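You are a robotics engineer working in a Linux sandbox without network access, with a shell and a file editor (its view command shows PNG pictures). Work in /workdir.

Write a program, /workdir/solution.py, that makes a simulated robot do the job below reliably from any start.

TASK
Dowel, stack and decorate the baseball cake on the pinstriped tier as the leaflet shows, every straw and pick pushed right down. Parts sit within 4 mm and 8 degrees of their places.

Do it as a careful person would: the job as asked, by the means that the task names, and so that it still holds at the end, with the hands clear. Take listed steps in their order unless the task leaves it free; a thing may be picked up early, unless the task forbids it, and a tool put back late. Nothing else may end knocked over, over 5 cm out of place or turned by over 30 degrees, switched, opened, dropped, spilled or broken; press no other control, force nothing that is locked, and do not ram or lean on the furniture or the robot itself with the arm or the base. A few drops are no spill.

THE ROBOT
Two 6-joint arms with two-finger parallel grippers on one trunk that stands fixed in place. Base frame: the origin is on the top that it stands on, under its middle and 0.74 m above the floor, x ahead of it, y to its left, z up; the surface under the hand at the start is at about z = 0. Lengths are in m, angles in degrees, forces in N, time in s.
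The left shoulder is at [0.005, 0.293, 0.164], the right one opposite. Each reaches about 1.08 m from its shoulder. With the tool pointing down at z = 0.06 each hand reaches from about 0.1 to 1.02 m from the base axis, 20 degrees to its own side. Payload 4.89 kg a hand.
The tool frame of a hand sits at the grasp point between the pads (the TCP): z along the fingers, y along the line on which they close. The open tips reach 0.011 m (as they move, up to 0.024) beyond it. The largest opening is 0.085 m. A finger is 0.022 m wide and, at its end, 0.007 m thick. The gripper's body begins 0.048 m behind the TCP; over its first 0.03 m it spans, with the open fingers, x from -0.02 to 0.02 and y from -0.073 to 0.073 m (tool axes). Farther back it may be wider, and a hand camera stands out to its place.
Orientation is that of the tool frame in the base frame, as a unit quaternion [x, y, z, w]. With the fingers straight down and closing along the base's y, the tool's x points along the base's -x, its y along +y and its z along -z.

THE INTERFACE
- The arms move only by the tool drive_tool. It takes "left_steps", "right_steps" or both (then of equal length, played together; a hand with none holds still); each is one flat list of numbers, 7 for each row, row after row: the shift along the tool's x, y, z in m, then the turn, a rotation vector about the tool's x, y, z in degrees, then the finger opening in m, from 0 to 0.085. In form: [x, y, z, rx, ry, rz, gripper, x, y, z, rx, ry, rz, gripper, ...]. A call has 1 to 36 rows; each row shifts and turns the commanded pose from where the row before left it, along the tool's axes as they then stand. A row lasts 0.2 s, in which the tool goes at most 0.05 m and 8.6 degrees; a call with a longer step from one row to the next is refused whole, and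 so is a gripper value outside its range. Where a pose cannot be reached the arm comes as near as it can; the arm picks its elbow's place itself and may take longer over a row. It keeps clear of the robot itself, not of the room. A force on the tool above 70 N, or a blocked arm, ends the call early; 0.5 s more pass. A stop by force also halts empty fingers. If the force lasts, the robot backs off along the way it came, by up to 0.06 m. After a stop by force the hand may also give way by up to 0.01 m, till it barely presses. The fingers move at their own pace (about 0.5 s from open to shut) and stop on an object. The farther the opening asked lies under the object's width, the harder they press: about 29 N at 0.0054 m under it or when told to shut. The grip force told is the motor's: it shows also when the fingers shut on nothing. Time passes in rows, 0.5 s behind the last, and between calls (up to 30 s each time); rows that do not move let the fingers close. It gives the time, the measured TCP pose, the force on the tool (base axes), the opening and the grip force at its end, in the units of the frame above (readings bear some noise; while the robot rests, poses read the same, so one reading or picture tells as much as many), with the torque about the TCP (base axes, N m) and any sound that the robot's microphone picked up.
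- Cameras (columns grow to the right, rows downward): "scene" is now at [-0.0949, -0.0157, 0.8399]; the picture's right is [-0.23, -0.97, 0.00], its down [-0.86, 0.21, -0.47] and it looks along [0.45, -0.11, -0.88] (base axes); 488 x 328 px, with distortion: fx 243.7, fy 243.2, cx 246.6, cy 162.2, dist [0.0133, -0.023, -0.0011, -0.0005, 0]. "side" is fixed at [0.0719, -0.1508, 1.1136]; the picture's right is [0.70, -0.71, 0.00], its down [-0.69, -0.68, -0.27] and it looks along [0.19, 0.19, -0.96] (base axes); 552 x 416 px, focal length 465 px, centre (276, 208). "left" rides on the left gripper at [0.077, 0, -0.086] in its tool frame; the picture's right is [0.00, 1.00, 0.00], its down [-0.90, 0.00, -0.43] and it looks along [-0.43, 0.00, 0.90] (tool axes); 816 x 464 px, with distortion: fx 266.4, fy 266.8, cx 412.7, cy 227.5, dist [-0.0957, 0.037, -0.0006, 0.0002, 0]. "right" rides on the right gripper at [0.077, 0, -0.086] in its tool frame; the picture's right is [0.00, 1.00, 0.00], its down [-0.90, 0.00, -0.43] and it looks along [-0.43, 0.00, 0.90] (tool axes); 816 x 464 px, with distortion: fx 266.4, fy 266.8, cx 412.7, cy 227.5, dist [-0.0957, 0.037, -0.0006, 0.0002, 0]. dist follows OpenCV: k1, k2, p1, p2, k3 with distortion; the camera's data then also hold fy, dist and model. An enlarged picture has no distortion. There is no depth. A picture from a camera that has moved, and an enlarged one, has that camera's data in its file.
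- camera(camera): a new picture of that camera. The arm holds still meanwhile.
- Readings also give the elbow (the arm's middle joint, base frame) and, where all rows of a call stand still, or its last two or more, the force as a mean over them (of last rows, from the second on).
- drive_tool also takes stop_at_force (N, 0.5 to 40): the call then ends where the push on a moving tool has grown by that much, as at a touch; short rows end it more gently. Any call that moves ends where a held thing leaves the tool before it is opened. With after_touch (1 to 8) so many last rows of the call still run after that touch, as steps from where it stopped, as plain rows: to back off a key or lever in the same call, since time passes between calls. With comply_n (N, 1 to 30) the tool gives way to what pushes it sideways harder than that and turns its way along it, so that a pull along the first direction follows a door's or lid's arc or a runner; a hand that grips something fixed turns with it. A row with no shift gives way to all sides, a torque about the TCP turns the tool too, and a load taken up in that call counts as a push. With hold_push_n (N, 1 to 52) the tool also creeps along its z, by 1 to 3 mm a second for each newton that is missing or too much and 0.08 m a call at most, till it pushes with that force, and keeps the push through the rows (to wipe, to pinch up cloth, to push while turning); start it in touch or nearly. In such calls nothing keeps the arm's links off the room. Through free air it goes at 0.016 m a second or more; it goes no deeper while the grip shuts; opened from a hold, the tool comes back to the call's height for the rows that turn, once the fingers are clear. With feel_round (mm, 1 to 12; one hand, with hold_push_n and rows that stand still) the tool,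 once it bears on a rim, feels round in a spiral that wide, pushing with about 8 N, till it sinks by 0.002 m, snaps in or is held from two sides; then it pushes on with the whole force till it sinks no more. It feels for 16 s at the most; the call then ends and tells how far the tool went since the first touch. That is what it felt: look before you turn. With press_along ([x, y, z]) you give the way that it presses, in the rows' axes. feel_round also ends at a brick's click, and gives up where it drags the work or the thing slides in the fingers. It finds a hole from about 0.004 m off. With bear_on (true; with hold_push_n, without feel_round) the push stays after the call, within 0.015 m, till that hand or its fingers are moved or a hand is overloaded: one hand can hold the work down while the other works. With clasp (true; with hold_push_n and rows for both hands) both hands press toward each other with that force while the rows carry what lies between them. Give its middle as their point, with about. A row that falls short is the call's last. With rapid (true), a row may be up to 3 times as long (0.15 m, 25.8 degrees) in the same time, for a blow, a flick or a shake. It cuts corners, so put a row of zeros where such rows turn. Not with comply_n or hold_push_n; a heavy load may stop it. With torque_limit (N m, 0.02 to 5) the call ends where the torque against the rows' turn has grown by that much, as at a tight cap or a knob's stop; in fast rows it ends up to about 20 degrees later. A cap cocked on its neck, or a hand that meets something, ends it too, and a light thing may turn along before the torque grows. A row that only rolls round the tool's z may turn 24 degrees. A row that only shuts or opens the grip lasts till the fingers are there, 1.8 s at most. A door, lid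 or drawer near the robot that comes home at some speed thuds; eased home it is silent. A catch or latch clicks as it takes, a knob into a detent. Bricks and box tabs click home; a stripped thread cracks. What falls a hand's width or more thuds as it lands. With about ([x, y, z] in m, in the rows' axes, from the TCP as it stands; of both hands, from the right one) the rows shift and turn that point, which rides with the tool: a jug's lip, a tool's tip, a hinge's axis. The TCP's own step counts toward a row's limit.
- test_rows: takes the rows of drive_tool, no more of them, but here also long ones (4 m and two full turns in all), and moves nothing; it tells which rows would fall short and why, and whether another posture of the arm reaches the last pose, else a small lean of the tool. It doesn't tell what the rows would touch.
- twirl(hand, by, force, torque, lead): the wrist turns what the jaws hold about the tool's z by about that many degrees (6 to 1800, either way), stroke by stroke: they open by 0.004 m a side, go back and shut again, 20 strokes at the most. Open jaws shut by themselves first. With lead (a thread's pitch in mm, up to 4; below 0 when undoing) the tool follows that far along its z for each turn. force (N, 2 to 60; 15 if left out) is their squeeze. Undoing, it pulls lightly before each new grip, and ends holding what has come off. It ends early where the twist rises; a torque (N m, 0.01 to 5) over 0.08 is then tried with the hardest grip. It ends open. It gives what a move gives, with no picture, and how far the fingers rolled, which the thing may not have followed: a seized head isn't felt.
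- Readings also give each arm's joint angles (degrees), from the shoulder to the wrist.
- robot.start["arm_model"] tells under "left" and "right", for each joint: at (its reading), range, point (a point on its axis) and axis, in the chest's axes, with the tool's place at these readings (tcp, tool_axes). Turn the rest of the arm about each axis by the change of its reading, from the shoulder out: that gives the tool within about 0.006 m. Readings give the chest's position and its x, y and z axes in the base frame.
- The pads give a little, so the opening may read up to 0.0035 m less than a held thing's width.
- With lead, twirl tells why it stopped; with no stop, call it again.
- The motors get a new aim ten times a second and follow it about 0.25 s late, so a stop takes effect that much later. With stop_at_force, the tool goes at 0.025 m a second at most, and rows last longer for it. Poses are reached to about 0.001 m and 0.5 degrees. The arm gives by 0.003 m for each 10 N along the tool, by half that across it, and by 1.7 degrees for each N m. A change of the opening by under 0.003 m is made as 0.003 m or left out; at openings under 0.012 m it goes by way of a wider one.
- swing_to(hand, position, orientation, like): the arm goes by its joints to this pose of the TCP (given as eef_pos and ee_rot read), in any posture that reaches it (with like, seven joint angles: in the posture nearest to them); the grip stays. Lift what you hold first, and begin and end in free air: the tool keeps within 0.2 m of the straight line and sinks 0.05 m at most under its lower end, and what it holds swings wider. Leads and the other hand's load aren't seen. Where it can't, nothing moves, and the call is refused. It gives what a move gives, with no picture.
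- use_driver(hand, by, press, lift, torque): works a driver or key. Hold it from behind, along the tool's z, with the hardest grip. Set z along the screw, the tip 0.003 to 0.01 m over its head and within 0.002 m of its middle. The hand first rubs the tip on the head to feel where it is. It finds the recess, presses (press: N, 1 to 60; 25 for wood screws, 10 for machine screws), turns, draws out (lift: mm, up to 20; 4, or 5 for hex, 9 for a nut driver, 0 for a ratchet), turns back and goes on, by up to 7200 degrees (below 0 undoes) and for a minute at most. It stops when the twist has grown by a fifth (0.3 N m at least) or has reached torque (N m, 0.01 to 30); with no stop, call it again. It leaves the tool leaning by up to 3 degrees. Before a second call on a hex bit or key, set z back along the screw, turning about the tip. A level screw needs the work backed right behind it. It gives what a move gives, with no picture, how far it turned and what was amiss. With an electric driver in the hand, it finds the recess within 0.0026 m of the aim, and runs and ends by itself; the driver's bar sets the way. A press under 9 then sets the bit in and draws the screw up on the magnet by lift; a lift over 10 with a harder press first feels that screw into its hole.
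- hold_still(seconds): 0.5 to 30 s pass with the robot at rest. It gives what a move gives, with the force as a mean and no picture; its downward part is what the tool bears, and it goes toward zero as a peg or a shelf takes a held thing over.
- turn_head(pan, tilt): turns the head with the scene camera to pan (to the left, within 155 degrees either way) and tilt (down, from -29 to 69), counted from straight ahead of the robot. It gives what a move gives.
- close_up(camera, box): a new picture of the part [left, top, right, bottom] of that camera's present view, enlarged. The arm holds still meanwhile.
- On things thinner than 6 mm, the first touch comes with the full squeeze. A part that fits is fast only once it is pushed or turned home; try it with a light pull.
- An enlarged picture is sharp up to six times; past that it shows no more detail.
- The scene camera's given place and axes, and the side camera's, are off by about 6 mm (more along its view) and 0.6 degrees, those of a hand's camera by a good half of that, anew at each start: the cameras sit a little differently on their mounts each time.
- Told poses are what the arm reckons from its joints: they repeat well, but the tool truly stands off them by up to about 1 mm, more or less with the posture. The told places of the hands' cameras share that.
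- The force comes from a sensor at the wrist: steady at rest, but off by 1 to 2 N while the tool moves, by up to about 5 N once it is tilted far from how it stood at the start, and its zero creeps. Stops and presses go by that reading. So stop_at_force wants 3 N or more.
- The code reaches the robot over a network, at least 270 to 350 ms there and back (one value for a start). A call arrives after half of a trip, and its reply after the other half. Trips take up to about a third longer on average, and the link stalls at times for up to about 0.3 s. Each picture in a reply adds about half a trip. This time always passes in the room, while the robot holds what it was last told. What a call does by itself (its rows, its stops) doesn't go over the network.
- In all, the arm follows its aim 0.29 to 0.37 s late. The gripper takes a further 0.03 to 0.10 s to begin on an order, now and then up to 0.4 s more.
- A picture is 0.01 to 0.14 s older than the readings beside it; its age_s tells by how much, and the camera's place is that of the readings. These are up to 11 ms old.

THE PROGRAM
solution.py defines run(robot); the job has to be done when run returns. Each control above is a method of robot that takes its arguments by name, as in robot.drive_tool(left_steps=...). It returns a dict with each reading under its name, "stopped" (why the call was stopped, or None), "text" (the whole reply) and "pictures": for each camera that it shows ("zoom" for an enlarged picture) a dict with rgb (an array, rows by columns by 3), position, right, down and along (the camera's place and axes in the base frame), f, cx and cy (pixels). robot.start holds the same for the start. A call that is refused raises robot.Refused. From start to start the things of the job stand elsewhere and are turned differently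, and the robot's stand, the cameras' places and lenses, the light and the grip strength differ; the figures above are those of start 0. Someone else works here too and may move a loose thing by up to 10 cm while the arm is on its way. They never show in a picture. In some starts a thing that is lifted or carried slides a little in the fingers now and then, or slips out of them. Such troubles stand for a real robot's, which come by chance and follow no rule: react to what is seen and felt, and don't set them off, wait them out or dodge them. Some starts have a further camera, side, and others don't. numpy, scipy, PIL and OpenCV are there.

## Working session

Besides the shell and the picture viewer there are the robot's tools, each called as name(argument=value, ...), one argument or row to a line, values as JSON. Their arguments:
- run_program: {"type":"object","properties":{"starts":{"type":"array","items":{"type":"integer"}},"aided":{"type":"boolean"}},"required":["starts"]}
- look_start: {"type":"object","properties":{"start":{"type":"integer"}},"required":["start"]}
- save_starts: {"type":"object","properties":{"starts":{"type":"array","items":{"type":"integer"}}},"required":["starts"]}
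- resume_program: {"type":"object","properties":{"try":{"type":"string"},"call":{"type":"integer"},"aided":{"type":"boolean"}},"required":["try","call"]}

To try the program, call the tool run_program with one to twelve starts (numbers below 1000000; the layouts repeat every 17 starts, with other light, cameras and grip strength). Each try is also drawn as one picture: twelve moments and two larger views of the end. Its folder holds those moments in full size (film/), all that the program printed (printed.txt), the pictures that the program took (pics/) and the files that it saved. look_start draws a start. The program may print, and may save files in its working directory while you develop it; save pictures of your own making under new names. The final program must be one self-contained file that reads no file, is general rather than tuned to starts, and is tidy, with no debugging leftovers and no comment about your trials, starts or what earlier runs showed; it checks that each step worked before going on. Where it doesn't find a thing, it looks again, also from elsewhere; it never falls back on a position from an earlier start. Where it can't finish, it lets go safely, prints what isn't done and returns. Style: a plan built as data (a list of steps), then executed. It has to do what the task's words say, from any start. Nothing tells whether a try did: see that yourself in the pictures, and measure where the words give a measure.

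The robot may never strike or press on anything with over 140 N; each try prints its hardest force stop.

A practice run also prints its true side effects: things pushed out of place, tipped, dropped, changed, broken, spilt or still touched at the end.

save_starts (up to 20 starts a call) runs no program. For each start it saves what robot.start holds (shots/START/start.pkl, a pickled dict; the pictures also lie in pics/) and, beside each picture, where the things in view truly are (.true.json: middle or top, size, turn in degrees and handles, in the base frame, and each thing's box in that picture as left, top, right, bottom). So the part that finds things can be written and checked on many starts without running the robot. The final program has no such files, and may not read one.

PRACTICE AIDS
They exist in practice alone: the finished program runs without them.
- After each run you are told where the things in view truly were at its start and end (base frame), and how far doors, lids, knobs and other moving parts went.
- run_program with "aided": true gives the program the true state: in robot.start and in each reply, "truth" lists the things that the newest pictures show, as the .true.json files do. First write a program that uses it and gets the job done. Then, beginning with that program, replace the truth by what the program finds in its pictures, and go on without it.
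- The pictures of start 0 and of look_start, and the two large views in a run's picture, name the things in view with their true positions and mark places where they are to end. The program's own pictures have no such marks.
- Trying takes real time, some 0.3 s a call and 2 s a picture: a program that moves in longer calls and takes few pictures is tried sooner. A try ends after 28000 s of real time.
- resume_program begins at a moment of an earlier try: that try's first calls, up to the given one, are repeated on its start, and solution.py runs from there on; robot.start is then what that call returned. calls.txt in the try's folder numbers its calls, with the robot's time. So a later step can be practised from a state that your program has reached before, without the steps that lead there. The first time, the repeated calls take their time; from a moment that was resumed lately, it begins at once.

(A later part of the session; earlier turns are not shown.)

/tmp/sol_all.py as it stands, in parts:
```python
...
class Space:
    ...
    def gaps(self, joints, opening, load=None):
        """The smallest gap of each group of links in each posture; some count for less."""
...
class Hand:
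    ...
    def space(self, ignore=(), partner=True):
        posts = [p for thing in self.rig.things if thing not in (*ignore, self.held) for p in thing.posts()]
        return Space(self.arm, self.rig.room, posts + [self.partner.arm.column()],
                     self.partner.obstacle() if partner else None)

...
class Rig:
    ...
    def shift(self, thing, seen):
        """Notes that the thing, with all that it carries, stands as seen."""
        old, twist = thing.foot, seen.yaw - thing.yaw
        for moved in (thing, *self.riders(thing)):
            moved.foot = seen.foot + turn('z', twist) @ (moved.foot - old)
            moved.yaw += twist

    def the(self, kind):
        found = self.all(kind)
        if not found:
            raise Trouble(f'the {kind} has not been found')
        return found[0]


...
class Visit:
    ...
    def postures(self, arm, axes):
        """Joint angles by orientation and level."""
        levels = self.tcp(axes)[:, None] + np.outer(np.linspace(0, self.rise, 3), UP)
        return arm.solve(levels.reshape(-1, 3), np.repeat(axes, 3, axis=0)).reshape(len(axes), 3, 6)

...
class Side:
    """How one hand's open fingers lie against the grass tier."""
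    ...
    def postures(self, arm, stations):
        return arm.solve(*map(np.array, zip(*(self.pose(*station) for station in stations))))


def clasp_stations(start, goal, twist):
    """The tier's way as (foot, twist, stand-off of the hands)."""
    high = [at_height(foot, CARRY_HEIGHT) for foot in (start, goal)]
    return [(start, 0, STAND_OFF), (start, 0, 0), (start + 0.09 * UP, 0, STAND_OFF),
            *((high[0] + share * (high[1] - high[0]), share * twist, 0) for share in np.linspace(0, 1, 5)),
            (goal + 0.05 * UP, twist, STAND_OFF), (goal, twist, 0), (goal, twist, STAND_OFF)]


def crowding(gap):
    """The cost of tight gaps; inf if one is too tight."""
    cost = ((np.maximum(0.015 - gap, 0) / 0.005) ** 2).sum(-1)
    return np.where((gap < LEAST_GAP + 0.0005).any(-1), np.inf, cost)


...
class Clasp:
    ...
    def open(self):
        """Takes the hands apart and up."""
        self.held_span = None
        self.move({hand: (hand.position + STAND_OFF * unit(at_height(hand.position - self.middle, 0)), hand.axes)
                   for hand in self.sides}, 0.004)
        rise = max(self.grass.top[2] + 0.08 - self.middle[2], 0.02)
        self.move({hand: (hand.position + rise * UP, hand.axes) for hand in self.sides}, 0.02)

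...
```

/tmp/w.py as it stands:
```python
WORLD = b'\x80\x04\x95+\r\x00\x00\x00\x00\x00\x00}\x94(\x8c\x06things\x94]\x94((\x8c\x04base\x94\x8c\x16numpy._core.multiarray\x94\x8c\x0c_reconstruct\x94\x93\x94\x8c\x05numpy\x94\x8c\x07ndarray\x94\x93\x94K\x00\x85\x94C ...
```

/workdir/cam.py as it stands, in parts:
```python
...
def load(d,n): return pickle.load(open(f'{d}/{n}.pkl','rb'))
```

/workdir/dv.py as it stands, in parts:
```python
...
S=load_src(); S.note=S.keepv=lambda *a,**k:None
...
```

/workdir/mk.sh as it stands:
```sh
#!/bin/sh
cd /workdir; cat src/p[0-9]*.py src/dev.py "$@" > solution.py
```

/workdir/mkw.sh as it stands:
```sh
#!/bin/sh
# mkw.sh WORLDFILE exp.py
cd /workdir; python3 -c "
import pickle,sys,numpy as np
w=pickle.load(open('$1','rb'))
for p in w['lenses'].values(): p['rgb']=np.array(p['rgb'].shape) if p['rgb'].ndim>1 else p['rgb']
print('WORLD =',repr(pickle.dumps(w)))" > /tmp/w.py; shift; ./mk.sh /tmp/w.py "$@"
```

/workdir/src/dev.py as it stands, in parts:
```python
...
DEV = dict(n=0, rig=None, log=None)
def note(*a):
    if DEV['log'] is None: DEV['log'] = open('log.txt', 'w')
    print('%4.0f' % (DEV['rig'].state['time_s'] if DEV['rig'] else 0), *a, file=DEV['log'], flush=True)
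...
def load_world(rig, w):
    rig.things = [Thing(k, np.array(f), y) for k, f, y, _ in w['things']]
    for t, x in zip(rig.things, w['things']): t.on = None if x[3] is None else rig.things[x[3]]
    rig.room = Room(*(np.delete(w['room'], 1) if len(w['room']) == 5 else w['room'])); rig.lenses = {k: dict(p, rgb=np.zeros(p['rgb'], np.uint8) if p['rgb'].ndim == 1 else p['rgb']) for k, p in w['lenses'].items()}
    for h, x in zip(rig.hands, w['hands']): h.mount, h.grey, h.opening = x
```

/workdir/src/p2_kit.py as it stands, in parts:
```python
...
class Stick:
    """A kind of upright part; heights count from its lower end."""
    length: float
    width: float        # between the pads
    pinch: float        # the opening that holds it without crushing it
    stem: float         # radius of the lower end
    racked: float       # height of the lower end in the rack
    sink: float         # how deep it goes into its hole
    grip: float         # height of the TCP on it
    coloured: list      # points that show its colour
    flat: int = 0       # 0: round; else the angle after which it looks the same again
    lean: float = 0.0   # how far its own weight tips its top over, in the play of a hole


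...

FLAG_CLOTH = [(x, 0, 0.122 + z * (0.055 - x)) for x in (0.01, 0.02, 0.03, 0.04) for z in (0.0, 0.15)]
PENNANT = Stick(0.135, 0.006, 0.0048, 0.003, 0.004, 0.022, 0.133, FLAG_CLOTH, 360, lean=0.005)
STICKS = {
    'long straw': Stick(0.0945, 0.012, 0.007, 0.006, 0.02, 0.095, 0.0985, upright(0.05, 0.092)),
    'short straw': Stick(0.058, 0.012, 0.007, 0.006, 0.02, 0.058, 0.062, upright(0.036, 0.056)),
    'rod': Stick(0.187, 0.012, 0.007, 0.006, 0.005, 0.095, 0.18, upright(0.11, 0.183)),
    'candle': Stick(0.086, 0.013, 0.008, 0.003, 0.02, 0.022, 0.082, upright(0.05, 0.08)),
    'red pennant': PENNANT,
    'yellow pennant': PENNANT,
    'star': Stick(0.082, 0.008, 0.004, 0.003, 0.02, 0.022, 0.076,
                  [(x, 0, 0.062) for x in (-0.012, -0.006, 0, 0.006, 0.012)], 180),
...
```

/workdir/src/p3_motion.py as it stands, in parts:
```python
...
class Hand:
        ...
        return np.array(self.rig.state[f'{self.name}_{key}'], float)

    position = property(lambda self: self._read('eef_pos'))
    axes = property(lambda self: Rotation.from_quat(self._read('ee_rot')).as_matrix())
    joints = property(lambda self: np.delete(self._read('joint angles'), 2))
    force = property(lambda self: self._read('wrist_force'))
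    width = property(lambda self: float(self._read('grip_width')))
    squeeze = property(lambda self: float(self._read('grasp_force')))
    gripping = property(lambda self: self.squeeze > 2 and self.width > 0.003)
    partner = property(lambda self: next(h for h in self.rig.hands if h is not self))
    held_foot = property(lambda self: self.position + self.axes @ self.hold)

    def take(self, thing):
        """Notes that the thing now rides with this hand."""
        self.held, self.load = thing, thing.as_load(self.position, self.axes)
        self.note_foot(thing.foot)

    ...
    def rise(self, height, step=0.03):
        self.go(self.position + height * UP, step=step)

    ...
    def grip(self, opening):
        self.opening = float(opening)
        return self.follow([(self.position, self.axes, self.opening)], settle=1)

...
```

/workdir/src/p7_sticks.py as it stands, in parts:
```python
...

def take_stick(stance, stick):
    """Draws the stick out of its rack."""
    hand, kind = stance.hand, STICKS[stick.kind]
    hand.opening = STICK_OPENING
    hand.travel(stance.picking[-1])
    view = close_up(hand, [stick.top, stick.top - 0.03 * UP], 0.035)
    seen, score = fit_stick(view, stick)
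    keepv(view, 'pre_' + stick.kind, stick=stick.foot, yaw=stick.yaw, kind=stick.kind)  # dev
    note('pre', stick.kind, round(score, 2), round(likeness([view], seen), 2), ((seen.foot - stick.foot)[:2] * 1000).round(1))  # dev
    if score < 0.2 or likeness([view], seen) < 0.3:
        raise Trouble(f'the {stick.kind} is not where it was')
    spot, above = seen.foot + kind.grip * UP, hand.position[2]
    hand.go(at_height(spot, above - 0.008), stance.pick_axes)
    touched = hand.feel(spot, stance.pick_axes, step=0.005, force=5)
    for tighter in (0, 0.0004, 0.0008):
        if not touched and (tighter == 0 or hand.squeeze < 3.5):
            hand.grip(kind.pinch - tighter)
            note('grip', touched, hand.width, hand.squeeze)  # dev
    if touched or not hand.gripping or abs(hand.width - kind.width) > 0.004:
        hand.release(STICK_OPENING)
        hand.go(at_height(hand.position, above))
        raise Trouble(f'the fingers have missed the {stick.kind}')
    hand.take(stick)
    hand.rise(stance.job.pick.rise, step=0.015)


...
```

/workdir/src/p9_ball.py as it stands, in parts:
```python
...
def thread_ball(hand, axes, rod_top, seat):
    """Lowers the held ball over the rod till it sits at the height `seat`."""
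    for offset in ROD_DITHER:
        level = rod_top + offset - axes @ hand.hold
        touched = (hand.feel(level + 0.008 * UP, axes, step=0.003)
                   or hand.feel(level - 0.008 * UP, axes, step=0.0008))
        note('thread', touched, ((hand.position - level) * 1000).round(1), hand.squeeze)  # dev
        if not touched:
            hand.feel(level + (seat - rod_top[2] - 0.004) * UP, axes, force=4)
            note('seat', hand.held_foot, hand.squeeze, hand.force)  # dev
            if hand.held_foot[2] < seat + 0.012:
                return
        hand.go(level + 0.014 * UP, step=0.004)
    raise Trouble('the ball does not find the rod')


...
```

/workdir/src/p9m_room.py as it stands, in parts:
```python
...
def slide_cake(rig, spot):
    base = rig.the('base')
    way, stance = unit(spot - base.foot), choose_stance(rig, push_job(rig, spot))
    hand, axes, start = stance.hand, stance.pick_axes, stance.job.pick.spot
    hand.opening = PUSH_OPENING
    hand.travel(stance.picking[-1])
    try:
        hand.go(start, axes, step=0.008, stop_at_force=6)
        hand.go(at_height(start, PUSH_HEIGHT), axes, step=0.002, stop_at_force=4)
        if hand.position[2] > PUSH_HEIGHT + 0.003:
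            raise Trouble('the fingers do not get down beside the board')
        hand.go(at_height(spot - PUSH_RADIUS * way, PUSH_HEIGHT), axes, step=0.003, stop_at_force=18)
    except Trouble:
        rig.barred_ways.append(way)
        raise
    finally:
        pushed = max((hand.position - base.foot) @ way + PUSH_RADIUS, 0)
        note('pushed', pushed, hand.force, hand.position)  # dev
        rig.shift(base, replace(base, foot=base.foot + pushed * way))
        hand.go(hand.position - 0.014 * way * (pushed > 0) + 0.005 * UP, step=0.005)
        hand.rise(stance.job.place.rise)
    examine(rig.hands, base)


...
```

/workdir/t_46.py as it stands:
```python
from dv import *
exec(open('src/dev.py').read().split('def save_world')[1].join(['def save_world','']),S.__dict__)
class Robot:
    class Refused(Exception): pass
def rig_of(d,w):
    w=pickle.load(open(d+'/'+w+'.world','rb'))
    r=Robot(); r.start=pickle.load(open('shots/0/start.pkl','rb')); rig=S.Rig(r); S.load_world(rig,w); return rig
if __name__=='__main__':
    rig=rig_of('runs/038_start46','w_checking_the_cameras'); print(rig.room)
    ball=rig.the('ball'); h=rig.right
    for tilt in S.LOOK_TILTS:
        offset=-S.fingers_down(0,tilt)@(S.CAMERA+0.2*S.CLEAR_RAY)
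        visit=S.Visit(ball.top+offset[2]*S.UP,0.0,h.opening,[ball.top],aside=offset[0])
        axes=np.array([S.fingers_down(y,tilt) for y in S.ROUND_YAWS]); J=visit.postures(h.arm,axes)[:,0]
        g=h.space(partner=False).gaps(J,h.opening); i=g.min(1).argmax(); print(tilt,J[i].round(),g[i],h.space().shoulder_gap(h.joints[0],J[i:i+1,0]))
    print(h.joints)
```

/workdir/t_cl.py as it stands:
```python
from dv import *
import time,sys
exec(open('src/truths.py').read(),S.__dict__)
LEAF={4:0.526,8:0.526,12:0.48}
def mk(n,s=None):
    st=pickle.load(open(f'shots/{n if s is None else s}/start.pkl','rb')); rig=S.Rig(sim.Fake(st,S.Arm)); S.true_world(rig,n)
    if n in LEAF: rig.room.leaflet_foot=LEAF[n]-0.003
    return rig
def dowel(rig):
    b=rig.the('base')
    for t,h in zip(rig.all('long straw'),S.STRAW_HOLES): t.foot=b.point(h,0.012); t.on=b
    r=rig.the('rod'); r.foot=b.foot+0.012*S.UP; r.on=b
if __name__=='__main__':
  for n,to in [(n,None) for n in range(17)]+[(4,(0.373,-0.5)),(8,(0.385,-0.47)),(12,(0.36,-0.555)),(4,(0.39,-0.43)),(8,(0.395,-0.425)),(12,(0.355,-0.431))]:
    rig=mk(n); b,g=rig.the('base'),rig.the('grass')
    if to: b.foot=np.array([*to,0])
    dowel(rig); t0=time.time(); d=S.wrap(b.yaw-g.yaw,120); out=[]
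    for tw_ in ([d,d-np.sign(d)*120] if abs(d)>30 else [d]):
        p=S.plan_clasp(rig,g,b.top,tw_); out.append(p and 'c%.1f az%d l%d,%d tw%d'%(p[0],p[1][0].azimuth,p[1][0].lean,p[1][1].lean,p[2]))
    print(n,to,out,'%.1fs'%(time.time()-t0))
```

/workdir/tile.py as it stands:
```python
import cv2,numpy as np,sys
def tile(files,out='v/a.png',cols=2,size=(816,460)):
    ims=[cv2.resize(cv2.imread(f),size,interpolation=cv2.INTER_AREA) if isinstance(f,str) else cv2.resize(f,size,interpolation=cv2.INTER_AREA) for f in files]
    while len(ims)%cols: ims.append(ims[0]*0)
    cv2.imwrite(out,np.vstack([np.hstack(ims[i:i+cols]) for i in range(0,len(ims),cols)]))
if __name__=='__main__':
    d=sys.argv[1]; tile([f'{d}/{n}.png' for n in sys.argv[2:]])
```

```bash
cd /workdir && cp -r src /tmp/src_bak10 && python3 - <<'E'
import re
p='src/p2_kit.py'; s=open(p).read()
s=s.replace("""    pinch: float        # the opening that holds it without crushing it
""","""    pinches: tuple      # how far under its width the fingers are told to close, in turn, till they hold it
""")
s=s.replace("""FLAG_CLOTH =""","""# The first touch on a thing can come with the full squeeze, so on soft ones it has to be a light one.
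FIRM, GENTLE = (0.005,), (0.0008, 0.0012, 0.0012, 0.0016, 0.0022, 0.003)
FLAG_CLOTH =""")
s=s.replace("Stick(0.135, 0.006, 0.0048,","Stick(0.135, 0.006, GENTLE,").replace("0.012, 0.007, 0.006,","0.012, FIRM, 0.006,").replace("0.013, 0.008, 0.003","0.013, FIRM, 0.003").replace("0.082, 0.008, 0.004, 0.003","0.082, 0.008, GENTLE, 0.003")
open(p,'w').write(s)
p='src/p7_sticks.py'; s=open(p).read()
old=s[s.index("    for tighter in (0, 0.0004"):s.index("    if touched or not hand.gripping")]
s=s.replace(old,"""    if not touched:
        pinch_stick(hand, kind)
""")
s=s.replace('''def take_stick(stance, stick):''','''def pinch_stick(hand, kind):
    """Shuts the fingers on a stick, no harder than it takes to hold it."""
    for number, pinch in enumerate(kind.pinches):
        if number:
            hand.grip(kind.width + 0.009)
        hand.grip(kind.width - pinch)
        note('grip', pinch, hand.width, hand.squeeze)  # dev
        if hand.squeeze > (2.5 if number else 4):
            return


def take_stick(stance, stick):''')
open(p,'w').write(s)
p='src/p3_motion.py'; s=open(p).read()
s=s.replace("self.squeeze > 2 and self.width > 0.003","self.squeeze > 1.3 and self.width > 0.0025")
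open(p,'w').write(s)
E
grep -n "\.pinch\b" src/*.py; grep -n "Stick(" src/p2_kit.py
cat > /tmp/e.py <<'F'
def _resume(rig, steps):
    load_world(rig, pickle.loads(WORLD)); rig.right.opening = 0.03; rig.right.rise(0.06); return steps[-3:]
DEV['resume'] = _resume
_Rig = Rig
def Rig(robot):
    robot.start.setdefault('pictures', {}); return _Rig(robot)
F
./mkw.sh runs/041_start42/w_candle_5.world /tmp/e.py
```

```text
47:PENNANT = Stick(0.135, 0.006, GENTLE, 0.003, 0.004, 0.022, 0.133, FLAG_CLOTH, 360, lean=0.005)
49:    'long straw': Stick(0.0945, 0.012, FIRM, 0.006, 0.02, 0.095, 0.0985, upright(0.05, 0.092)),
50:    'short straw': Stick(0.058, 0.012, FIRM, 0.006, 0.02, 0.058, 0.062, upright(0.036, 0.056)),
51:    'rod': Stick(0.187, 0.012, FIRM, 0.006, 0.005, 0.095, 0.18, upright(0.11, 0.183)),
52:    'candle': Stick(0.086, 0.013, FIRM, 0.003, 0.02, 0.022, 0.082, upright(0.05, 0.08)),
55:    'star': Stick(0.082, 0.008, GENTLE, 0.003, 0.02, 0.022, 0.076,
```

resume_program(
  try="041_start42",
  call=338,
  aided=true,
)

```text
start 42: the program ran to its end; ended at 1063 s after 73 calls; force stops 0; side effects: none; picture: runs/052_start42/film.png
truly, at the start (base frame, m): pinstriped tier middle [0.369, -0.425, 0.054], turned -89.0 degrees; grass tier middle [0.428, -0.161, 0.031], turned -80.0 degrees; baseball tier middle [0.439, -0.676, 0.039], turned 46.0 degrees; long dowel straw middle [0.264, -0.253, 0.067], turned 94.0 degrees; long dowel straw middle [0.304, -0.158, 0.067], turned 94.0 degrees; long dowel straw middle [0.307, -0.204, 0.067], turned 94.0 degrees; long dowel straw middle [0.31, -0.25, 0.067], turned 94.0 degrees; short dowel straw middle [0.255, -0.116, 0.049], turned 94.0 degrees; short dowel straw middle [0.258,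 -0.161, 0.049], turned 94.0 degrees; short dowel straw middle [0.261, -0.207, 0.049], turned 94.0 degrees; centre rod middle [0.3, -0.112, 0.099], turned 94.0 degrees; bat candle middle [0.172, -0.625, 0.063], turned 98.0 degrees; bat candle middle [0.178, -0.671, 0.063], turned 98.0 degrees; bat candle middle [0.184, -0.717, 0.063], turned 98.0 degrees; bat candle middle [0.19, -0.762, 0.063], turned 98.0 degrees; bat candle middle [0.223, -0.665, 0.063], turned 98.0 degrees
truly, at the end (base frame, m): pinstriped tier middle [0.382, -0.44, 0.054], turned -89.0 degrees; grass tier middle [0.382, -0.438, 0.138], turned -89.0 degrees; baseball tier middle [0.382, -0.44, 0.208], turned -90.0 degrees; bat candle middle [0.297, -0.444, 0.128], turned -115.0 degrees; bat candle middle [0.31, -0.487, 0.128], turned -72.0 degrees; bat candle middle [0.346, -0.518, 0.128], turned -62.0 degrees; bat candle middle [0.343, -0.364, 0.128], turned -152.0 degrees; bat candle middle [0.309, -0.398, 0.128], turned -70.0 degrees; pennant middle [0.436, -0.341, 0.151], turned 88.0 degrees; pennant middle [0.437, -0.536, 0.151], turned -88.0 degrees; star topper middle [0.382, -0.44, 0.266], turned -89.0 degrees; medium spacer middle [0.322, 0.051, 0.025], turned -90.0 degrees; wide spacer middle [0.388, -0.011, 0.03], turned -90.0 degrees; washer middle [0.388, 0.051, 0.022], turned -90.0 degrees; narrow spacer middle [0.322, -0.011, 0.023], turned -90.0 degrees; screw grip middle [0.455, 0.02, 0.034], turned 90.0 degrees
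star: stopped in row 16 (left hand): the force on the tool changed by as much as was asked; the commanded pose now lies on the row's line, as far along as the tool got
done
```

```bash
cd /workdir && cut -c1-170 runs/052_start42/log.txt
```

```text
 874 == red pennant
 874 stance right 12.2 16
 877 pre red pennant 0.55 1.0 [-1.2  4.8]
 885 grip 0.0008 0.006 1.0
 888 grip 0.0012 0.0055 6.3
 896 hole 1.02 [-0.8  0.2] 0.7
 899 tip 1.0 [1. 1.] -0.8
 908 entry 3 [ 0.4  0.7 -8.3]
 913 home 23.0 True
 917 stands 0.5 1.0 [1.2 6.9]
 917 true penn[0.421, -0.326, 0.151] y90.0 t3 z[0.082, 0.22] [ 0.4201 -0.355   0.107 ]
 917 == yellow pennant
 917 stance right 13.0 16
 925 pre yellow pennant 0.73 1.0 [ 1.1 -3.5]
 933 grip 0.0008 0.006 0.3
 936 grip 0.0012 0.0055 5.0
 944 hole 0.95 [-0.2 -0.1] 0.72
 946 tip 1.16 [ 0.  -0.3] 0.2
 955 entry 3 [-0.1 -0.8 -8.7]
 961 home 23.0 True
 964 stands 0.69 1.0 [ 1.  -6.3]
 964 true penn[0.424, -0.521, 0.151] y-89.0 t3 z[0.082, 0.22] [ 0.4233 -0.4908  0.107 ]
 964 == star
 964 room 9 15.496474217663767 [ 0.015 -0.015  0.   ]
 973 stance left 3.9 6
 992 pushed 0.018437565170400114 [-2.   0.4 -0.2] [ 0.2897 -0.3443  0.0276]
 997 TROUBLE stopped in row 16 (left hand): the force on the tool changed by as much as was asked; the commanded pose now lies on the row's line, as far along as the tool
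 997 == star
1008 measure rack 1.0 [0. 0.]
1008 unclear set()
1013 measure base 0.96 [ 0. -4.]
1015 measure ball 0.97 [-2.  2.]
1015 stance right 0.3 0
1021 pre star 0.72 1.0 [0.  0.6]
1029 grip 0.0008 0.008 0.2
1032 grip 0.0012 0.0076 4.9
1039 hole 0.78 [ 0.6 -0.7] 0.07
1042 tip 0.58 [1.2 0.9] 0.8
1050 entry 3 [ 0.4  0.  -8.1]
1055 home 22.3 True
1059 stands 0.89 1.0 [0.1 0.4]
1059 true star[0.382, -0.44, 0.266] y-89.0 t0 z[0.225, 0.307] [ 0.3828 -0.4392  0.247 ]
```

```bash
cd /workdir && sed -i 's/step=0.003, stop_at_force=18)/step=0.003, stop_at_force=30)/' src/p9m_room.py && for s in 53 55; do echo "#### $s"; grep "measured\|room\|pushed" runs/041_start$s/log.txt | cut -c1-330; sed -n '/== grass/,$p' runs/041_start$s/log.txt | cut -c1-190 | head -32; done; sed -n 150,318p src/p1_arm.py
```

```text
#### 53
  84 measured base [ 0.3522 -0.1212] 176.6 grass [0.4404 0.1598] 67.2 rack [ 0.249  -0.4005] 106.0 rack [0.289  0.1227] 94.0 ball [ 0.4486 -0.3793] -34.0 Room(right_wall=-0.630866716203535, leaflet_foot=0.5264333333333334, leaflet_end=-0.2722192281404464, neighbour=0.2518)
 338 room 15 -4.242640687119283 [ 0.015 -0.015  0.   ]
 371 room 15 -4.242640687119277 [ 0.015 -0.015  0.   ]
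 403 room 15 -4.242640687119285 [ 0.015 -0.015  0.   ]
 435 room 15 -4.242640687119285 [ 0.015 -0.015  0.   ]
 466 room 15 -4.242640687119277 [ 0.015 -0.015  0.   ]
 497 room 15 -4.242640687119277 [ 0.015 -0.015  0.   ]
 530 room 15 -4.2426406871192865 [ 0.015 -0.015  0.   ]
 280 == grass tier
 286 measure grass 1.0 [0. 2.]
 286 (Side(azimuth=102, lean=-12), Side(azimuth=282, lean=26)) -10.631658695186275
 299 grass [-1.8  0.2  0. ] -0.3
 306 grass [-0.1 -0.5  0. ] -0.2
 313 carry  [ 0.4384  0.1593 -0.0003] 116.4 [-2.   7.4  0.5] [ 1.9 -7.2  1.6]
 315 carry  [0.4377 0.1593 0.0105] 115.9 [-3.2  8.6 -2.4] [ 2.7 -8.6 -1.7]
 319 carry  [0.4385 0.1595 0.0809] 112.5 [-0.9 -0.7 -0.6] [0.2 0.9 0.9]
 322 carry  [0.4384 0.1597 0.1506] 68.4 [-1.5  5.5  0.6] [ 1.6 -4.7 -0.9]
 327 TROUBLE the grass tier has slipped out
 327 == grass tier
 334 measure base 0.91 [0. 0.]
 338 measure grass 0.99 [ 6. 24.]
 338 room 15 -4.242640687119283 [ 0.015 -0.015  0.   ]
 364 measure grass 0.99 [-2.  2.]
 364 TROUBLE the hands cannot both get at the grass tier
 364 == grass tier
 368 measure base 0.91 [0. 0.]
 371 measure grass 0.99 [-2.  0.]
 371 room 15 -4.242640687119277 [ 0.015 -0.015  0.   ]
 397 measure grass 0.99 [-2.  0.]
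 397 TROUBLE the hands cannot both get at the grass tier
 397 == grass tier
 400 measure base 0.91 [0. 0.]
 403 measure grass 1.0 [-2.  2.]
 403 room 15 -4.242640687119285 [ 0.015 -0.015  0.   ]
 428 measure grass 0.99 [-2.  2.]
 428 TROUBLE the hands cannot both get at the grass tier
 428 == grass tier
 432 measure base 0.91 [0. 0.]
 435 measure grass 0.98 [-2.  2.]
 435 room 15 -4.242640687119285 [ 0.015 -0.015  0.   ]
#### 55
  90 measured base [ 0.3161 -0.4281] 176.2 grass [ 0.4324 -0.1798] 63.9 rack [ 0.2082 -0.7221] 85.5 rack [ 0.2842 -0.1621] 90.5 ball [ 0.3703 -0.6647] 243.0 Room(right_wall=-0.9324242646759946, leaflet_foot=0.5243666666666666, leaflet_end=-0.4891348977299462, neighbour=-0.03590191699210956)
 306 room 37 223.99670690464364 [ 0.075 -0.045  0.   ]
 369 pushed 0.08640524406693277 [-6.3  4.1  1.7] [ 0.2775 -0.4058  0.0286]
 431 room 8 -4.242640687119289 [-0.015  0.015  0.   ]
 455 room 8 -4.242640687119281 [-0.015  0.015  0.   ]
 478 room 8 -4.242640687119281 [-0.015  0.015  0.   ]
 502 room 8 -4.242640687119281 [-0.015  0.015  0.   ]
 526 room 8 -4.242640687119281 [-0.015  0.015  0.   ]
 550 room 8 -4.242640687119289 [-0.015  0.015  0.   ]
 574 room 7 -4.242640687119273 [-0.015  0.015  0.   ]
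 306 == grass tier
 306 room 37 223.99670690464364 [ 0.075 -0.045  0.   ]
 342 stance left 5.7 6
 369 pushed 0.08640524406693277 [-6.3  4.1  1.7] [ 0.2775 -0.4058  0.0286]
 385 measure base 0.93 [ 2. -4.]
 390 measure grass 0.99 [-2.  2.]
 390 (Side(azimuth=96, lean=-12), Side(azimuth=276, lean=30)) -7.8889735071105065
 403 grass [-0.2  0.1  0. ] 0.1
 414 TROUBLE stopped in row 17 (right hand): the force on the tool changed by as much as was asked; the commanded pose now lies on the row's line, as far along as the tool got
 414 == grass tier
 418 measure base 0.92 [0. 0.]
 427 measure grass 0.15 [-16. -16.]
 431 measure grass 0.99 [0. 0.]
 431 room 8 -4.242640687119289 [-0.015  0.015  0.   ]
 445 measure grass 0.99 [-2.  2.]
 445 TROUBLE the hands cannot both get at the grass tier
 445 == grass tier
 450 measure base 0.92 [0. 0.]
 455 measure grass 1.0 [-2.  2.]
 455 room 8 -4.242640687119281 [-0.015  0.015  0.   ]
 469 measure grass 1.0 [2. 2.]
 469 TROUBLE the hands cannot both get at the grass tier
 469 == grass tier
 474 measure base 0.92 [0. 0.]
 478 measure grass 0.99 [0. 4.]
 478 room 8 -4.242640687119281 [-0.015  0.015  0.   ]
 493 measure grass 0.99 [0. 2.]
 493 TROUBLE the hands cannot both get at the grass tier
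 493 == grass tier
 498 measure base 0.92 [0. 0.]
 502 measure grass 0.99 [2. 2.]
 502 room 8 -4.242640687119281 [-0.015  0.015  0.   ]
                 (wrist - 0.11 * offset, wrist + 0.005 * offset, 0.05, 4, FOREARM),
                 (wrist - 0.02 * z, wrist + 0.122 * z, 0.044, 5, GRIPPER)]
        return links, wrist + self.TOOL * z, x, z

    def poses(self, joints):
        _, tcp, x, z = self._chain(joints)
        x, z = x * self.mirror, z * self.mirror
        return tcp * self.mirror, np.stack([x, np.cross(z, x), z], -1)

    def body(self, joints, opening, load=None):
        """Balls that cover the arm and its load: centres for each posture, radii, groups."""
        links = self._chain(joints)[0]
        tcp, axes = self.poses(joints)
        centres, radii, groups = [], [], []
        for start, end, radius, count, group in links:
            share = np.linspace(0, 1, count)[:, None]
            centres.append((start[:, None] * (1 - share) + end[:, None] * share) * self.mirror)
            radii += [radius] * count
            groups += [group] * count
        for balls, group in ((gripper_balls(opening), GRIPPER), (load, LOAD)):
            if balls is not None:
                centres.append(tcp[:, None] + balls[:, :3] @ axes.transpose(0, 2, 1))
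                radii += list(balls[:, 3])
                groups += [group] * len(balls)
        return np.concatenate(centres, 1), np.array(radii), np.array(groups)

    def distance(self, point):
        return apart(point, self.SHOULDER * self.mirror)

    def column(self):
        """The fixed column under the shoulder, as a post."""
        x, y, z = self.SHOULDER * self.mirror
        return post((x, y), 0.066, z + 0.07)


# ---------------------------------------------------------------- the room

def post(centre, radius, top, foot=0.0, rounding=0.0):
    """An upright cylinder with rounded edges."""
    return (centre[0], centre[1], radius, foot, top, rounding)


def gap_to_posts(points, posts):
    if not len(posts):
        return np.full(points.shape[:-1], np.inf)
    x, y, radius, foot, top, rounding = np.array(posts, np.float32).T
    points = points.astype(np.float32)[..., None]
    across = np.hypot(points[..., 0, :] - x, points[..., 1, :] - y) - radius + rounding
    along = np.maximum(points[..., 2, :] - top, foot - points[..., 2, :]) + rounding
    gap = (np.hypot(np.maximum(across, 0), np.maximum(along, 0))
           + np.minimum(np.maximum(across, along), 0) - rounding)
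    return gap.min(-1)


def gap_between(centres, radii, others, other_radii):
    """For each ball of each posture, the gap to the nearest of the other balls."""
    squares = ((centres ** 2).sum(-1)[..., None] + (others ** 2).sum(-1)[..., None, :]
               - 2 * centres @ np.swapaxes(others, -1, -2))
    return (np.sqrt(np.maximum(squares, 0)) - other_radii).min(-1) - radii


MAST = [post((0.0, 0.0), 0.055, 0.1), post((-0.03, 0.0), 0.028, 0.25), post((-0.055, 0.0), 0.032, 0.5),
        post((-0.09, 0.0), 0.035, 0.75), post((-0.1, 0.0), 0.12, 1.0, foot=0.72)]


@dataclass
class Room:
    """The fixed surroundings, as limits beyond which the bench is not known to be free."""
    right_wall: float = -9.0
    leaflet_foot: float = 0.55
    leaflet_end: float = -9.0
    neighbour: float = 9.0

    def gap(self, points):
        x, y, z = np.moveaxis(points, -1, 0)
        leaflet = np.maximum.reduce([0.89 * (self.leaflet_foot + 0.5 * z - x), z - 0.27,
                                     self.leaflet_end - y])
        tray = np.maximum.reduce([self.neighbour - y, 0.7 * (self.neighbour - y + z - 0.025),
                                  z - 0.085, 0.2 - x])
        kit = np.maximum.reduce([self.neighbour + 0.15 - y, z - 0.2, 0.22 - x])
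        back_wall = min(self.leaflet_foot, 0.55) + 0.21
        return np.minimum.reduce([z, y - self.right_wall, back_wall - x, leaflet, tray, kit])


def densely(path):
    """Postures close together along a path."""
    return np.concatenate([np.linspace(a, b, int(abs(b - a)[:5].max() / 1.5 + abs(b - a)[5] / 8) + 2)
                           for a, b in zip(path, path[1:])])


@dataclass
class Space:
    """Everything that one arm has to keep clear of."""
    arm: Arm
    room: Room
    posts: list
    other: tuple = None

    def gaps(self, joints, opening, load=None):
        """The smallest gap of each group of links in each posture; some count for less."""
        joints = np.atleast_2d(joints)
        gaps = np.full((len(joints), LOAD + 1), -1.0)
        valid = np.flatnonzero(np.isfinite(joints).all(1))
        for chunk in np.array_split(valid, len(valid) // 300 + 1):
            if len(chunk):
                gaps[chunk] = self._gaps(*self.arm.body(joints[chunk], opening, load))
        return gaps

    def _gaps(self, centres, radii, groups):
        gap = np.minimum(self.room.gap(centres), gap_to_posts(centres, self.posts + MAST)) - radii
        gap[:, groups == HOUSING] *= 2
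        if self.other is not None:
            gap = np.minimum(gap, 0.6 * gap_between(centres, radii, *self.other) + 0.004)
        hand, trunk = groups >= GRIPPER, groups <= UPPER_ARM
        own = np.minimum(
            gap_between(centres[:, hand], radii[hand], centres[:, trunk], radii[trunk]),
            gap_to_posts(centres[:, hand], [self.arm.column()]) - radii[hand])
        gap[:, hand] = np.minimum(gap[:, hand], 0.7 * own + 0.004)
        return np.stack([gap[:, groups == g].min(1, initial=1.0) for g in range(LOAD + 1)], 1)

    def shoulder_gap(self, start, goals):
        """The smallest gap that the shoulder passes when the first joint turns to each goal."""
        turns = np.arange(-180, 181)
        centres, radii, groups = self.arm.body([(start + t, 0, 90, 90, 90, 0) for t in turns], 0.0)
        housing = groups == HOUSING
        gap = 2 * (gap_to_posts(centres[:, housing], self.posts) - radii[housing]).min(1)
        passed = np.r_[np.minimum.accumulate(gap[180::-1])[:0:-1], np.minimum.accumulate(gap[180:])]
        passed = np.where(passed > gap[180] - 0.002, gap, passed)
        return np.interp(np.nan_to_num(goals) - start, turns, passed)

    def route(self, start, goal, opening, load=None):
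        """A short list of postures with free straight joint moves between, and its spare room."""
        ends = self.gaps([start, goal], opening, load).min(0)
        wanted = np.minimum(ends - 0.002, [0.015, 0.015, 0.02, 0.025, 0.02])
        legs = {}

        def leg(a, b):
            key = (a.tobytes(), b.tobytes())
            if key not in legs:
                legs[key] = self.gaps(densely([a, b]), opening, load).min(0)
            return legs[key]

        best, best_slack = None, -np.inf
        for path in self._paths(start, goal):
            gaps = np.min([leg(a, b) for a, b in zip(path, path[1:])], axis=0)
            slack = (gaps - wanted)[1:].min() + 0.2 * min(gaps[HOUSING] - wanted[HOUSING], 0)
            if slack > best_slack and (gaps >= np.minimum(wanted, LEAST_GAP)).all():
                best, best_slack = path, slack
                if slack >= 0:
                    break
        return best, best_slack

    def _paths(self, start, goal):
        """Ways to try, the shortest first: direct, raised at either end, turning separately."""
        paths = []
        for a, b in itertools.product([start] + self._above(start), [goal] + self._above(goal)):
            for middle in ([], [np.r_[b[0], a[1:]]], [np.r_[a[0], b[1:]]], [np.r_[a[:5], b[5]]],
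                           [np.r_[b[:5], a[5]]]):
                path = [start, a, *middle, b, goal]
                paths.append([q for i, q in enumerate(path) if i == 0 or q is not path[i - 1]])
        return sorted(paths, key=lambda p: sum(abs(b - a).max() + 5 for a, b in zip(p, p[1:])))

    def _above(self, joints):
        """Postures with the tool higher up than in this one, also drawn in or pushed out."""
        (tcp,), (axes,) = self.arm.poses(joints)
        out = unit(at_height(tcp - self.arm.SHOULDER * self.arm.mirror, 0))
        places = [tcp + rise * UP + shift * out for rise, shift in
                  ((0.06, 0), (0.14, 0), (0.25, 0), (0.1, -0.08), (0.2, -0.2), (0.15, 0.12))]
        return [q for q in self.arm.solve(places, axes) if np.isfinite(q).all()]
```

```bash
cd /workdir && ./mk.sh && cat dv.py | head -30 && cat > t_g.py <<'E'
from t_46 import *
def feas(rig, hand, stations, ignore):
    sides=[S.Side(a,l) for l in S.CLASP_LEANS for a in range(0,360,6)]
    J=np.array([s.postures(hand.arm,stations) for s in sides])
    sp=hand.space(ignore,partner=False)
    g=sp.gaps(J.reshape(-1,6),S.CLASP_OPENING).reshape(len(sides),len(stations),-1).min(1)
    return np.isfinite(S.crowding(g)).reshape(len(S.CLASP_LEANS),60)
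def show(rig):
    g,b=rig.the('grass'),rig.the('base'); st=S.clasp_stations(g.foot,b.top,0)
    print('              ',''.join('%-10d'%a for a in range(0,360,60)))
    for name,stations in (('pick',st[:4]),('place',st[-4:])):
        for h in rig.hands:
            f=feas(rig,h,stations,[g])
            print('%-6s %-6s '%(name,h.name),''.join('P' if f[:5,i].any() else 'n' if f[5:,i].any() else '.' for i in range(60)))
if __name__=='__main__':
    rig=rig_of('runs/041_start53','w_rod'); print(rig.room); show(rig); rig.the('grass').foot=np.array([0.441,0.187,0]); show(rig)
    for t in rig.things:
        if t.kind in S.TOPS: print(t.kind,t.foot,t.yaw)
    rig=rig_of('runs/041_start55','w_rod'); print(rig.room); b=rig.the('base'); rig.shift(b,S.replace(b,foot=np.array([0.391,-0.477,0]))); show(rig); rig.the('grass').foot=np.array([0.408,-0.226,0]); show(rig)
    for t in rig.things:
        if t.kind in S.TOPS: print(t.kind,t.foot,t.yaw)
E
python3 t_g.py
```

```text
import os,pickle,cv2,numpy as np,glob
G={}
def load_src():
    src=''.join(open(f).read() for f in sorted(glob.glob('/workdir/src/p[0-9]*.py')))
    import types,sys
    m=types.ModuleType('sol'); sys.modules['sol']=m; open('/tmp/sol_all.py','w').write(src); exec(compile(src,'/tmp/sol_all.py','exec'),m.__dict__); return m
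S=load_src(); S.note=S.keepv=lambda *a,**k:None
np.set_printoptions(precision=4,suppress=True,linewidth=170)
def lv(path):
    d=pickle.load(open(path,'rb')); v=S.View.__new__(S.View); v.__dict__.update(d['view']); v.rgb=np.ascontiguousarray(cv2.imdecode(v.rgb,1)[:,:,::-1]); v.extra={k:x for k,x in d.items() if k!='view'}
    if getattr(v,'grey',None) is None:
        v.grey=v.measure_grey()
        if 'first_' not in path and 'glance' not in path:
            h='left' if 'left.pkl' in path else 'right' if 'right.pkl' in path else None
            h=h or ('left' if 'straw' in path or 'rod' in path else 'right')
            f=lv(os.path.dirname(path)+'/first_%s.pkl'%h); v.grey=f.grey
    return v
def bgr(v): return np.ascontiguousarray(v.rgb[:,:,::-1])
from tile import tile
import sim,os
def tw(s):
    w=sim.world(s%17,S.__dict__); return w
def of(w,k): return [t for t in w if t.kind==k]
FIRST=[d for d in sorted(glob.glob('runs/018_start*')+glob.glob('runs/020_start*'))]
D20=sorted(glob.glob('runs/020_start*'))
def sn(d): return int(d.split('start')[-1])
def mount_of(d):
    f=d+'/mount.pkl'
    if not os.path.exists(f):
        fs=sorted(glob.glob(d+'/cal*.pkl')); h=fs[0].split('_')[-1][:-4]
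Room(right_wall=np.float64(-0.630866716203535), leaflet_foot=np.float64(0.5264333333333334), leaflet_end=np.float64(-0.2722192281404464), neighbour=np.float64(0.2518))
               0         60        120       180       240       300       
pick   left    .......PPPPPPPPPPnnnnnnnn...nPPPPPPPPPPPPPPPPPPPPPPPPP......
pick   right   .........nnnnPPPPPPPPPPPPPPPPPPPPPPnnnnnnnnnnPPPPPPPPP......
place  left    PPPPPPPPPPPPPPPPPPPPPnnPPPPPPPPPPPPPPPPPPPPPPPPPPPPPPPPPPPPP
place  right   PPPPPPPPPPPPPPPPPPPPPPPPPPPPPPPPPPnnPPPPPPPPPPPPPPPPPPPPPPPP
               0         60        120       180       240       300       
pick   left    ..............................nPPPPPPPPPPPPPPPPPPPPPPP......
pick   right   ...........................nPPPPPPPPPnnnnnnnPPPPPPPPPP......
place  left    PPPPPPPPPPPPPPPPPPPPPnnPPPPPPPPPPPPPPPPPPPPPPPPPPPPPPPPPPPPP
place  right   PPPPPPPPPPPPPPPPPPPPPPPPPPPPPPPPPPnnPPPPPPPPPPPPPPPPPPPPPPPP
base [ 0.352 -0.121  0.   ] 176.5669786579793
grass [0.441 0.187 0.   ] 67.18381162983061
rack [ 0.249 -0.4    0.   ] 106.0
rack [0.289 0.123 0.   ] 94.0
ball [ 0.449 -0.379  0.   ] -34.0
Room(right_wall=np.float64(-0.9324242646759946), leaflet_foot=np.float64(0.5243666666666666), leaflet_end=np.float64(-0.4891348977299462), neighbour=np.float64(-0.03590191699210956))
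               0         60        120       180       240       300       
pick   left    ......PPPPPnnnnnnnn.....nnnPPPPPPPPnPPPPPPPPPPnnnnn.........
pick   right   ......PPPPPPPPPPPPPPPPPPPnnPPPPPnnPnPPPPPPPPPPPPPPPPPPP.....
place  left    ........PPPPPPPPPPPnnPPPPPP.................................
place  right   PPPPPPPPPPPPPPPPPPPPPPPPnn.......PPPPPPPPPPPPPPPPPPPPPPPPPPP
               0         60        120       180       240       300       
pick   left    PPPPPPPPPPnnnnnnnn...............................n...nnn..PP
pick   right   PPPPPPPPPPPPPPPPPP..............................PPPPPPPPPPPP
place  left    ........PPPPPPPPPPPnnPPPPPP.................................
place  right   PPPPPPPPPPPPPPPPPPPPPPPPnn.......PPPPPPPPPPPPPPPPPPPPPPPPPPP
base [ 0.391 -0.477  0.   ] 176.2327461632568
grass [ 0.408 -0.226  0.   ] 63.936899621129974
rack [ 0.208 -0.722  0.   ] 85.5
rack [ 0.284 -0.162  0.   ] 90.5
ball [ 0.37  -0.665  0.   ] 243.0
```

View /workdir/runs/041_start53/film.png

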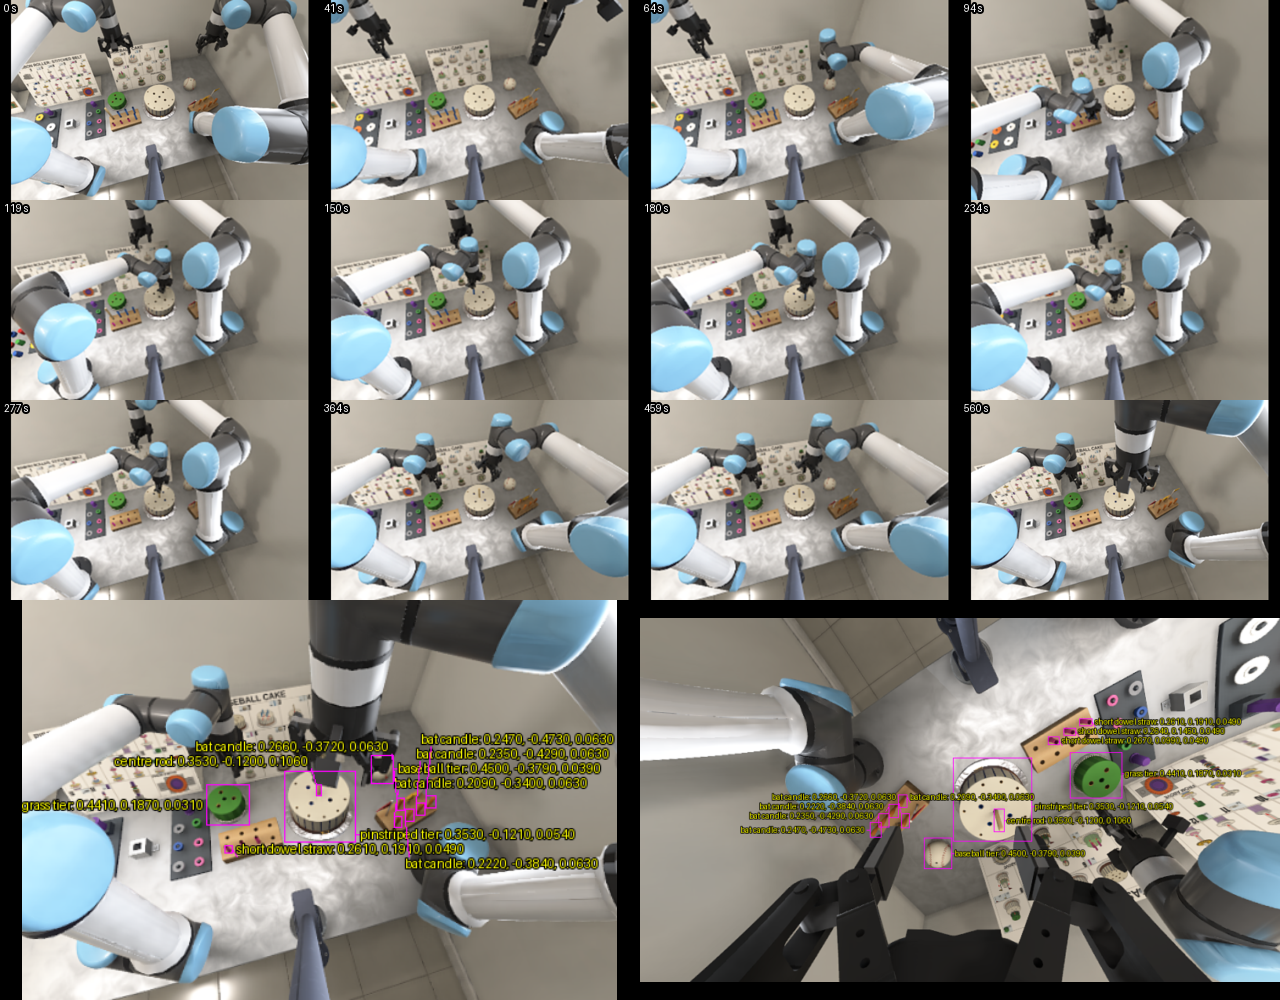

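```bash
cd /workdir && ls shots | tr '\n' ' '; cat > t_nb.py <<'E'
from t_cl import *
import json
for n in range(17):
    rig=mk(n); T={}
    for s in (n,n+17,n+34):
      for f in glob.glob(f'shots/{s}/pics/*.true.json'):
        d=json.load(open(f)); d=d['things'] if isinstance(d,dict) else d
        for t in d: T[(t['name'],tuple(np.round(t.get('centre') or t.get('top'),2)))]=t
    g=rig.the('grass'); nb=rig.room.neighbour
    O=[t for t in T.values() if not any(k in t['name'] for k in ('tier','straw','rod','candle','pennant','topper','dowel'))]
    O.sort(key=lambda t:(t.get('centre') or t.get('top'))[1])
    print(n,'grass',g.foot[:2].round(3),'nb-gy %.3f'%(nb-g.foot[1]),[(t['name'][:9],round(t['centre'][0],2),round(t['centre'][1]-nb,3),t['size']) for t in O[:4]])
E
python3 t_nb.py; sed -n 1,30p src/p1_arm.py | grep -n "LEAST_GAP"; grep -n "def gripper_balls" -A22 src/p1_arm.py; grep -n "def finger_reach" -A6 src/p1_arm.py;  grep -n "LEAST_GAP =" src/p1_arm.py
```

```text
0 1 10 11 12 13 14 15 16 17 18 19 2 20 21 22 23 24 25 26 27 28 29 3 30 31 32 33 4 5 6 7 8 9 0 grass [0.398 0.171] nb-gy 0.131 []
1 grass [0.416 0.222] nb-gy 0.148 []
2 grass [0.44  0.161] nb-gy 0.092 []
3 grass [0.345 0.266] nb-gy 0.098 []
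4 grass [ 0.431 -0.18 ] nb-gy 0.144 [('cake leaf', 0.62, np.float64(-0.239), [0.42, 0.193, 0.265])]
5 grass [0.399 0.203] nb-gy 0.116 []
6 grass [0.418 0.243] nb-gy 0.118 []
7 grass [0.442 0.009] nb-gy 0.132 []
8 grass [ 0.428 -0.161] nb-gy 0.106 []
9 grass [0.433 0.146] nb-gy 0.116 [('cake leaf', 0.63, np.float64(-0.234), [0.42, 0.193, 0.265])]
10 grass [0.362 0.116] nb-gy 0.149 []
11 grass [0.35  0.181] nb-gy 0.120 []
12 grass [ 0.382 -0.194] nb-gy 0.153 []
13 grass [0.386 0.207] nb-gy 0.103 []
14 grass [0.433 0.105] nb-gy 0.157 []
15 grass [0.404 0.168] nb-gy 0.092 []
16 grass [0.435 0.193] nb-gy 0.148 []
72:def gripper_balls(opening):
73-    """Balls (x, y, z, radius) that cover the gripper, in the tool frame."""
74-    tip, half = finger_reach(opening), opening / 2
75-    balls = [(0, 0, -0.065, 0.02), (-0.042, 0, -0.122, 0.02), (0.055, 0, -0.12, 0.022)]
76-    for side in (1, -1):
77-        balls += [(0, side * (half + 0.004), tip - 0.009, 0.011),
78-                  (0, side * (half + 0.005), tip - 0.026, 0.012),
79-                  (0, side * (half + 0.014), tip - 0.045, 0.018),
80-                  (0, side * (half / 2 + 0.035), -0.048, 0.019),
81-                  (0, side * 0.055, -0.073, 0.02), (0, side * 0.027, -0.068, 0.021),
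82-                  (0.02, side * 0.02, -0.103, 0.02), (-0.02, side * 0.02, -0.103, 0.02),
83-                  (-0.046, side * 0.008, -0.096, 0.016), (0.083, side * 0.009, -0.103, 0.022)]
84-    return np.array(balls)
85-
86-
87-class Arm:
88-    """Kinematics of one six-joint arm; the left one is the mirror image of the right."""
89-
90-    SHOULDER = np.array([0.06, -0.42, 0.164])
91-    UPPER, FORE, SIDE, WRIST, TOOL = 0.425, 0.392, 0.134, 0.1, 0.242
92-    LOW = np.array([-165.0, -90.0, 10.0, -60.0, 15.0, -173.0])
93-    HIGH = np.array([165.0, 105.0, 159.0, 265.0, 165.0, 173.0])
94-
67:def finger_reach(opening):
68-    """How far the finger tips stand beyond the TCP."""
69-    return 0.024 - 0.013 * (opening / 0.085) ** 3
70-
71-
72-def gripper_balls(opening):
73-    """Balls (x, y, z, radius) that cover the gripper, in the tool frame."""
64:LEAST_GAP = np.array([-0.001, 0.002, 0.002, 0.002, 0.002])
```

```bash
cd /workdir && cat > t_nb.py <<'E'
from t_cl import *
import json
N={n:{} for n in range(17)}
for f in glob.glob('runs/0[34]*_start*/*.pkl'):
    s=int(f.split('start')[1].split('/')[0])
    if not any(k in f for k in ('examine_grass','clasp','glance','examine_rack','leaflet','cal_')): continue
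    try: t=pickle.load(open(f,'rb')).get('truth')
    except Exception: continue
    if not t: continue
    t=t['things'] if isinstance(t,dict) else t
    for x in t:
        if not any(k in x['name'] for k in ('tier','straw','centre rod','candle','pennant','topper','dowel','cake leaf')) and 'centre' in x:
            N[s%17][(x['name'],tuple(np.round(x['centre'],2)))]=x
pickle.dump(N,open('nb.pkl','wb'))
for n in range(17):
    rig=mk(n); g=rig.the('grass'); nb=rig.room.neighbour
    O=sorted(N[n].values(),key=lambda t:t['centre'][1]); O=[t for t in O if t['foot_top_z'][1]>0.035][:2]+[t for t in O if t['foot_top_z'][1]<=0.035][:1]
    print(n,'nb-gy %.3f'%(nb-g.foot[1]),[(t['name'][:11],'x%.2f'%t['centre'][0],'dy%.3f'%(t['centre'][1]-nb),t.get('size'),t['foot_top_z'][1]) for t in O])
E
python3 t_nb.py
```

```text
0 nb-gy 0.131 []
1 nb-gy 0.148 []
2 nb-gy 0.092 []
3 nb-gy 0.098 []
4 nb-gy 0.144 []
5 nb-gy 0.116 []
6 nb-gy 0.118 []
7 nb-gy 0.132 []
8 nb-gy 0.106 []
9 nb-gy 0.116 []
10 nb-gy 0.149 []
11 nb-gy 0.120 []
12 nb-gy 0.153 []
13 nb-gy 0.103 []
14 nb-gy 0.157 []
15 nb-gy 0.092 []
16 nb-gy 0.148 []
```

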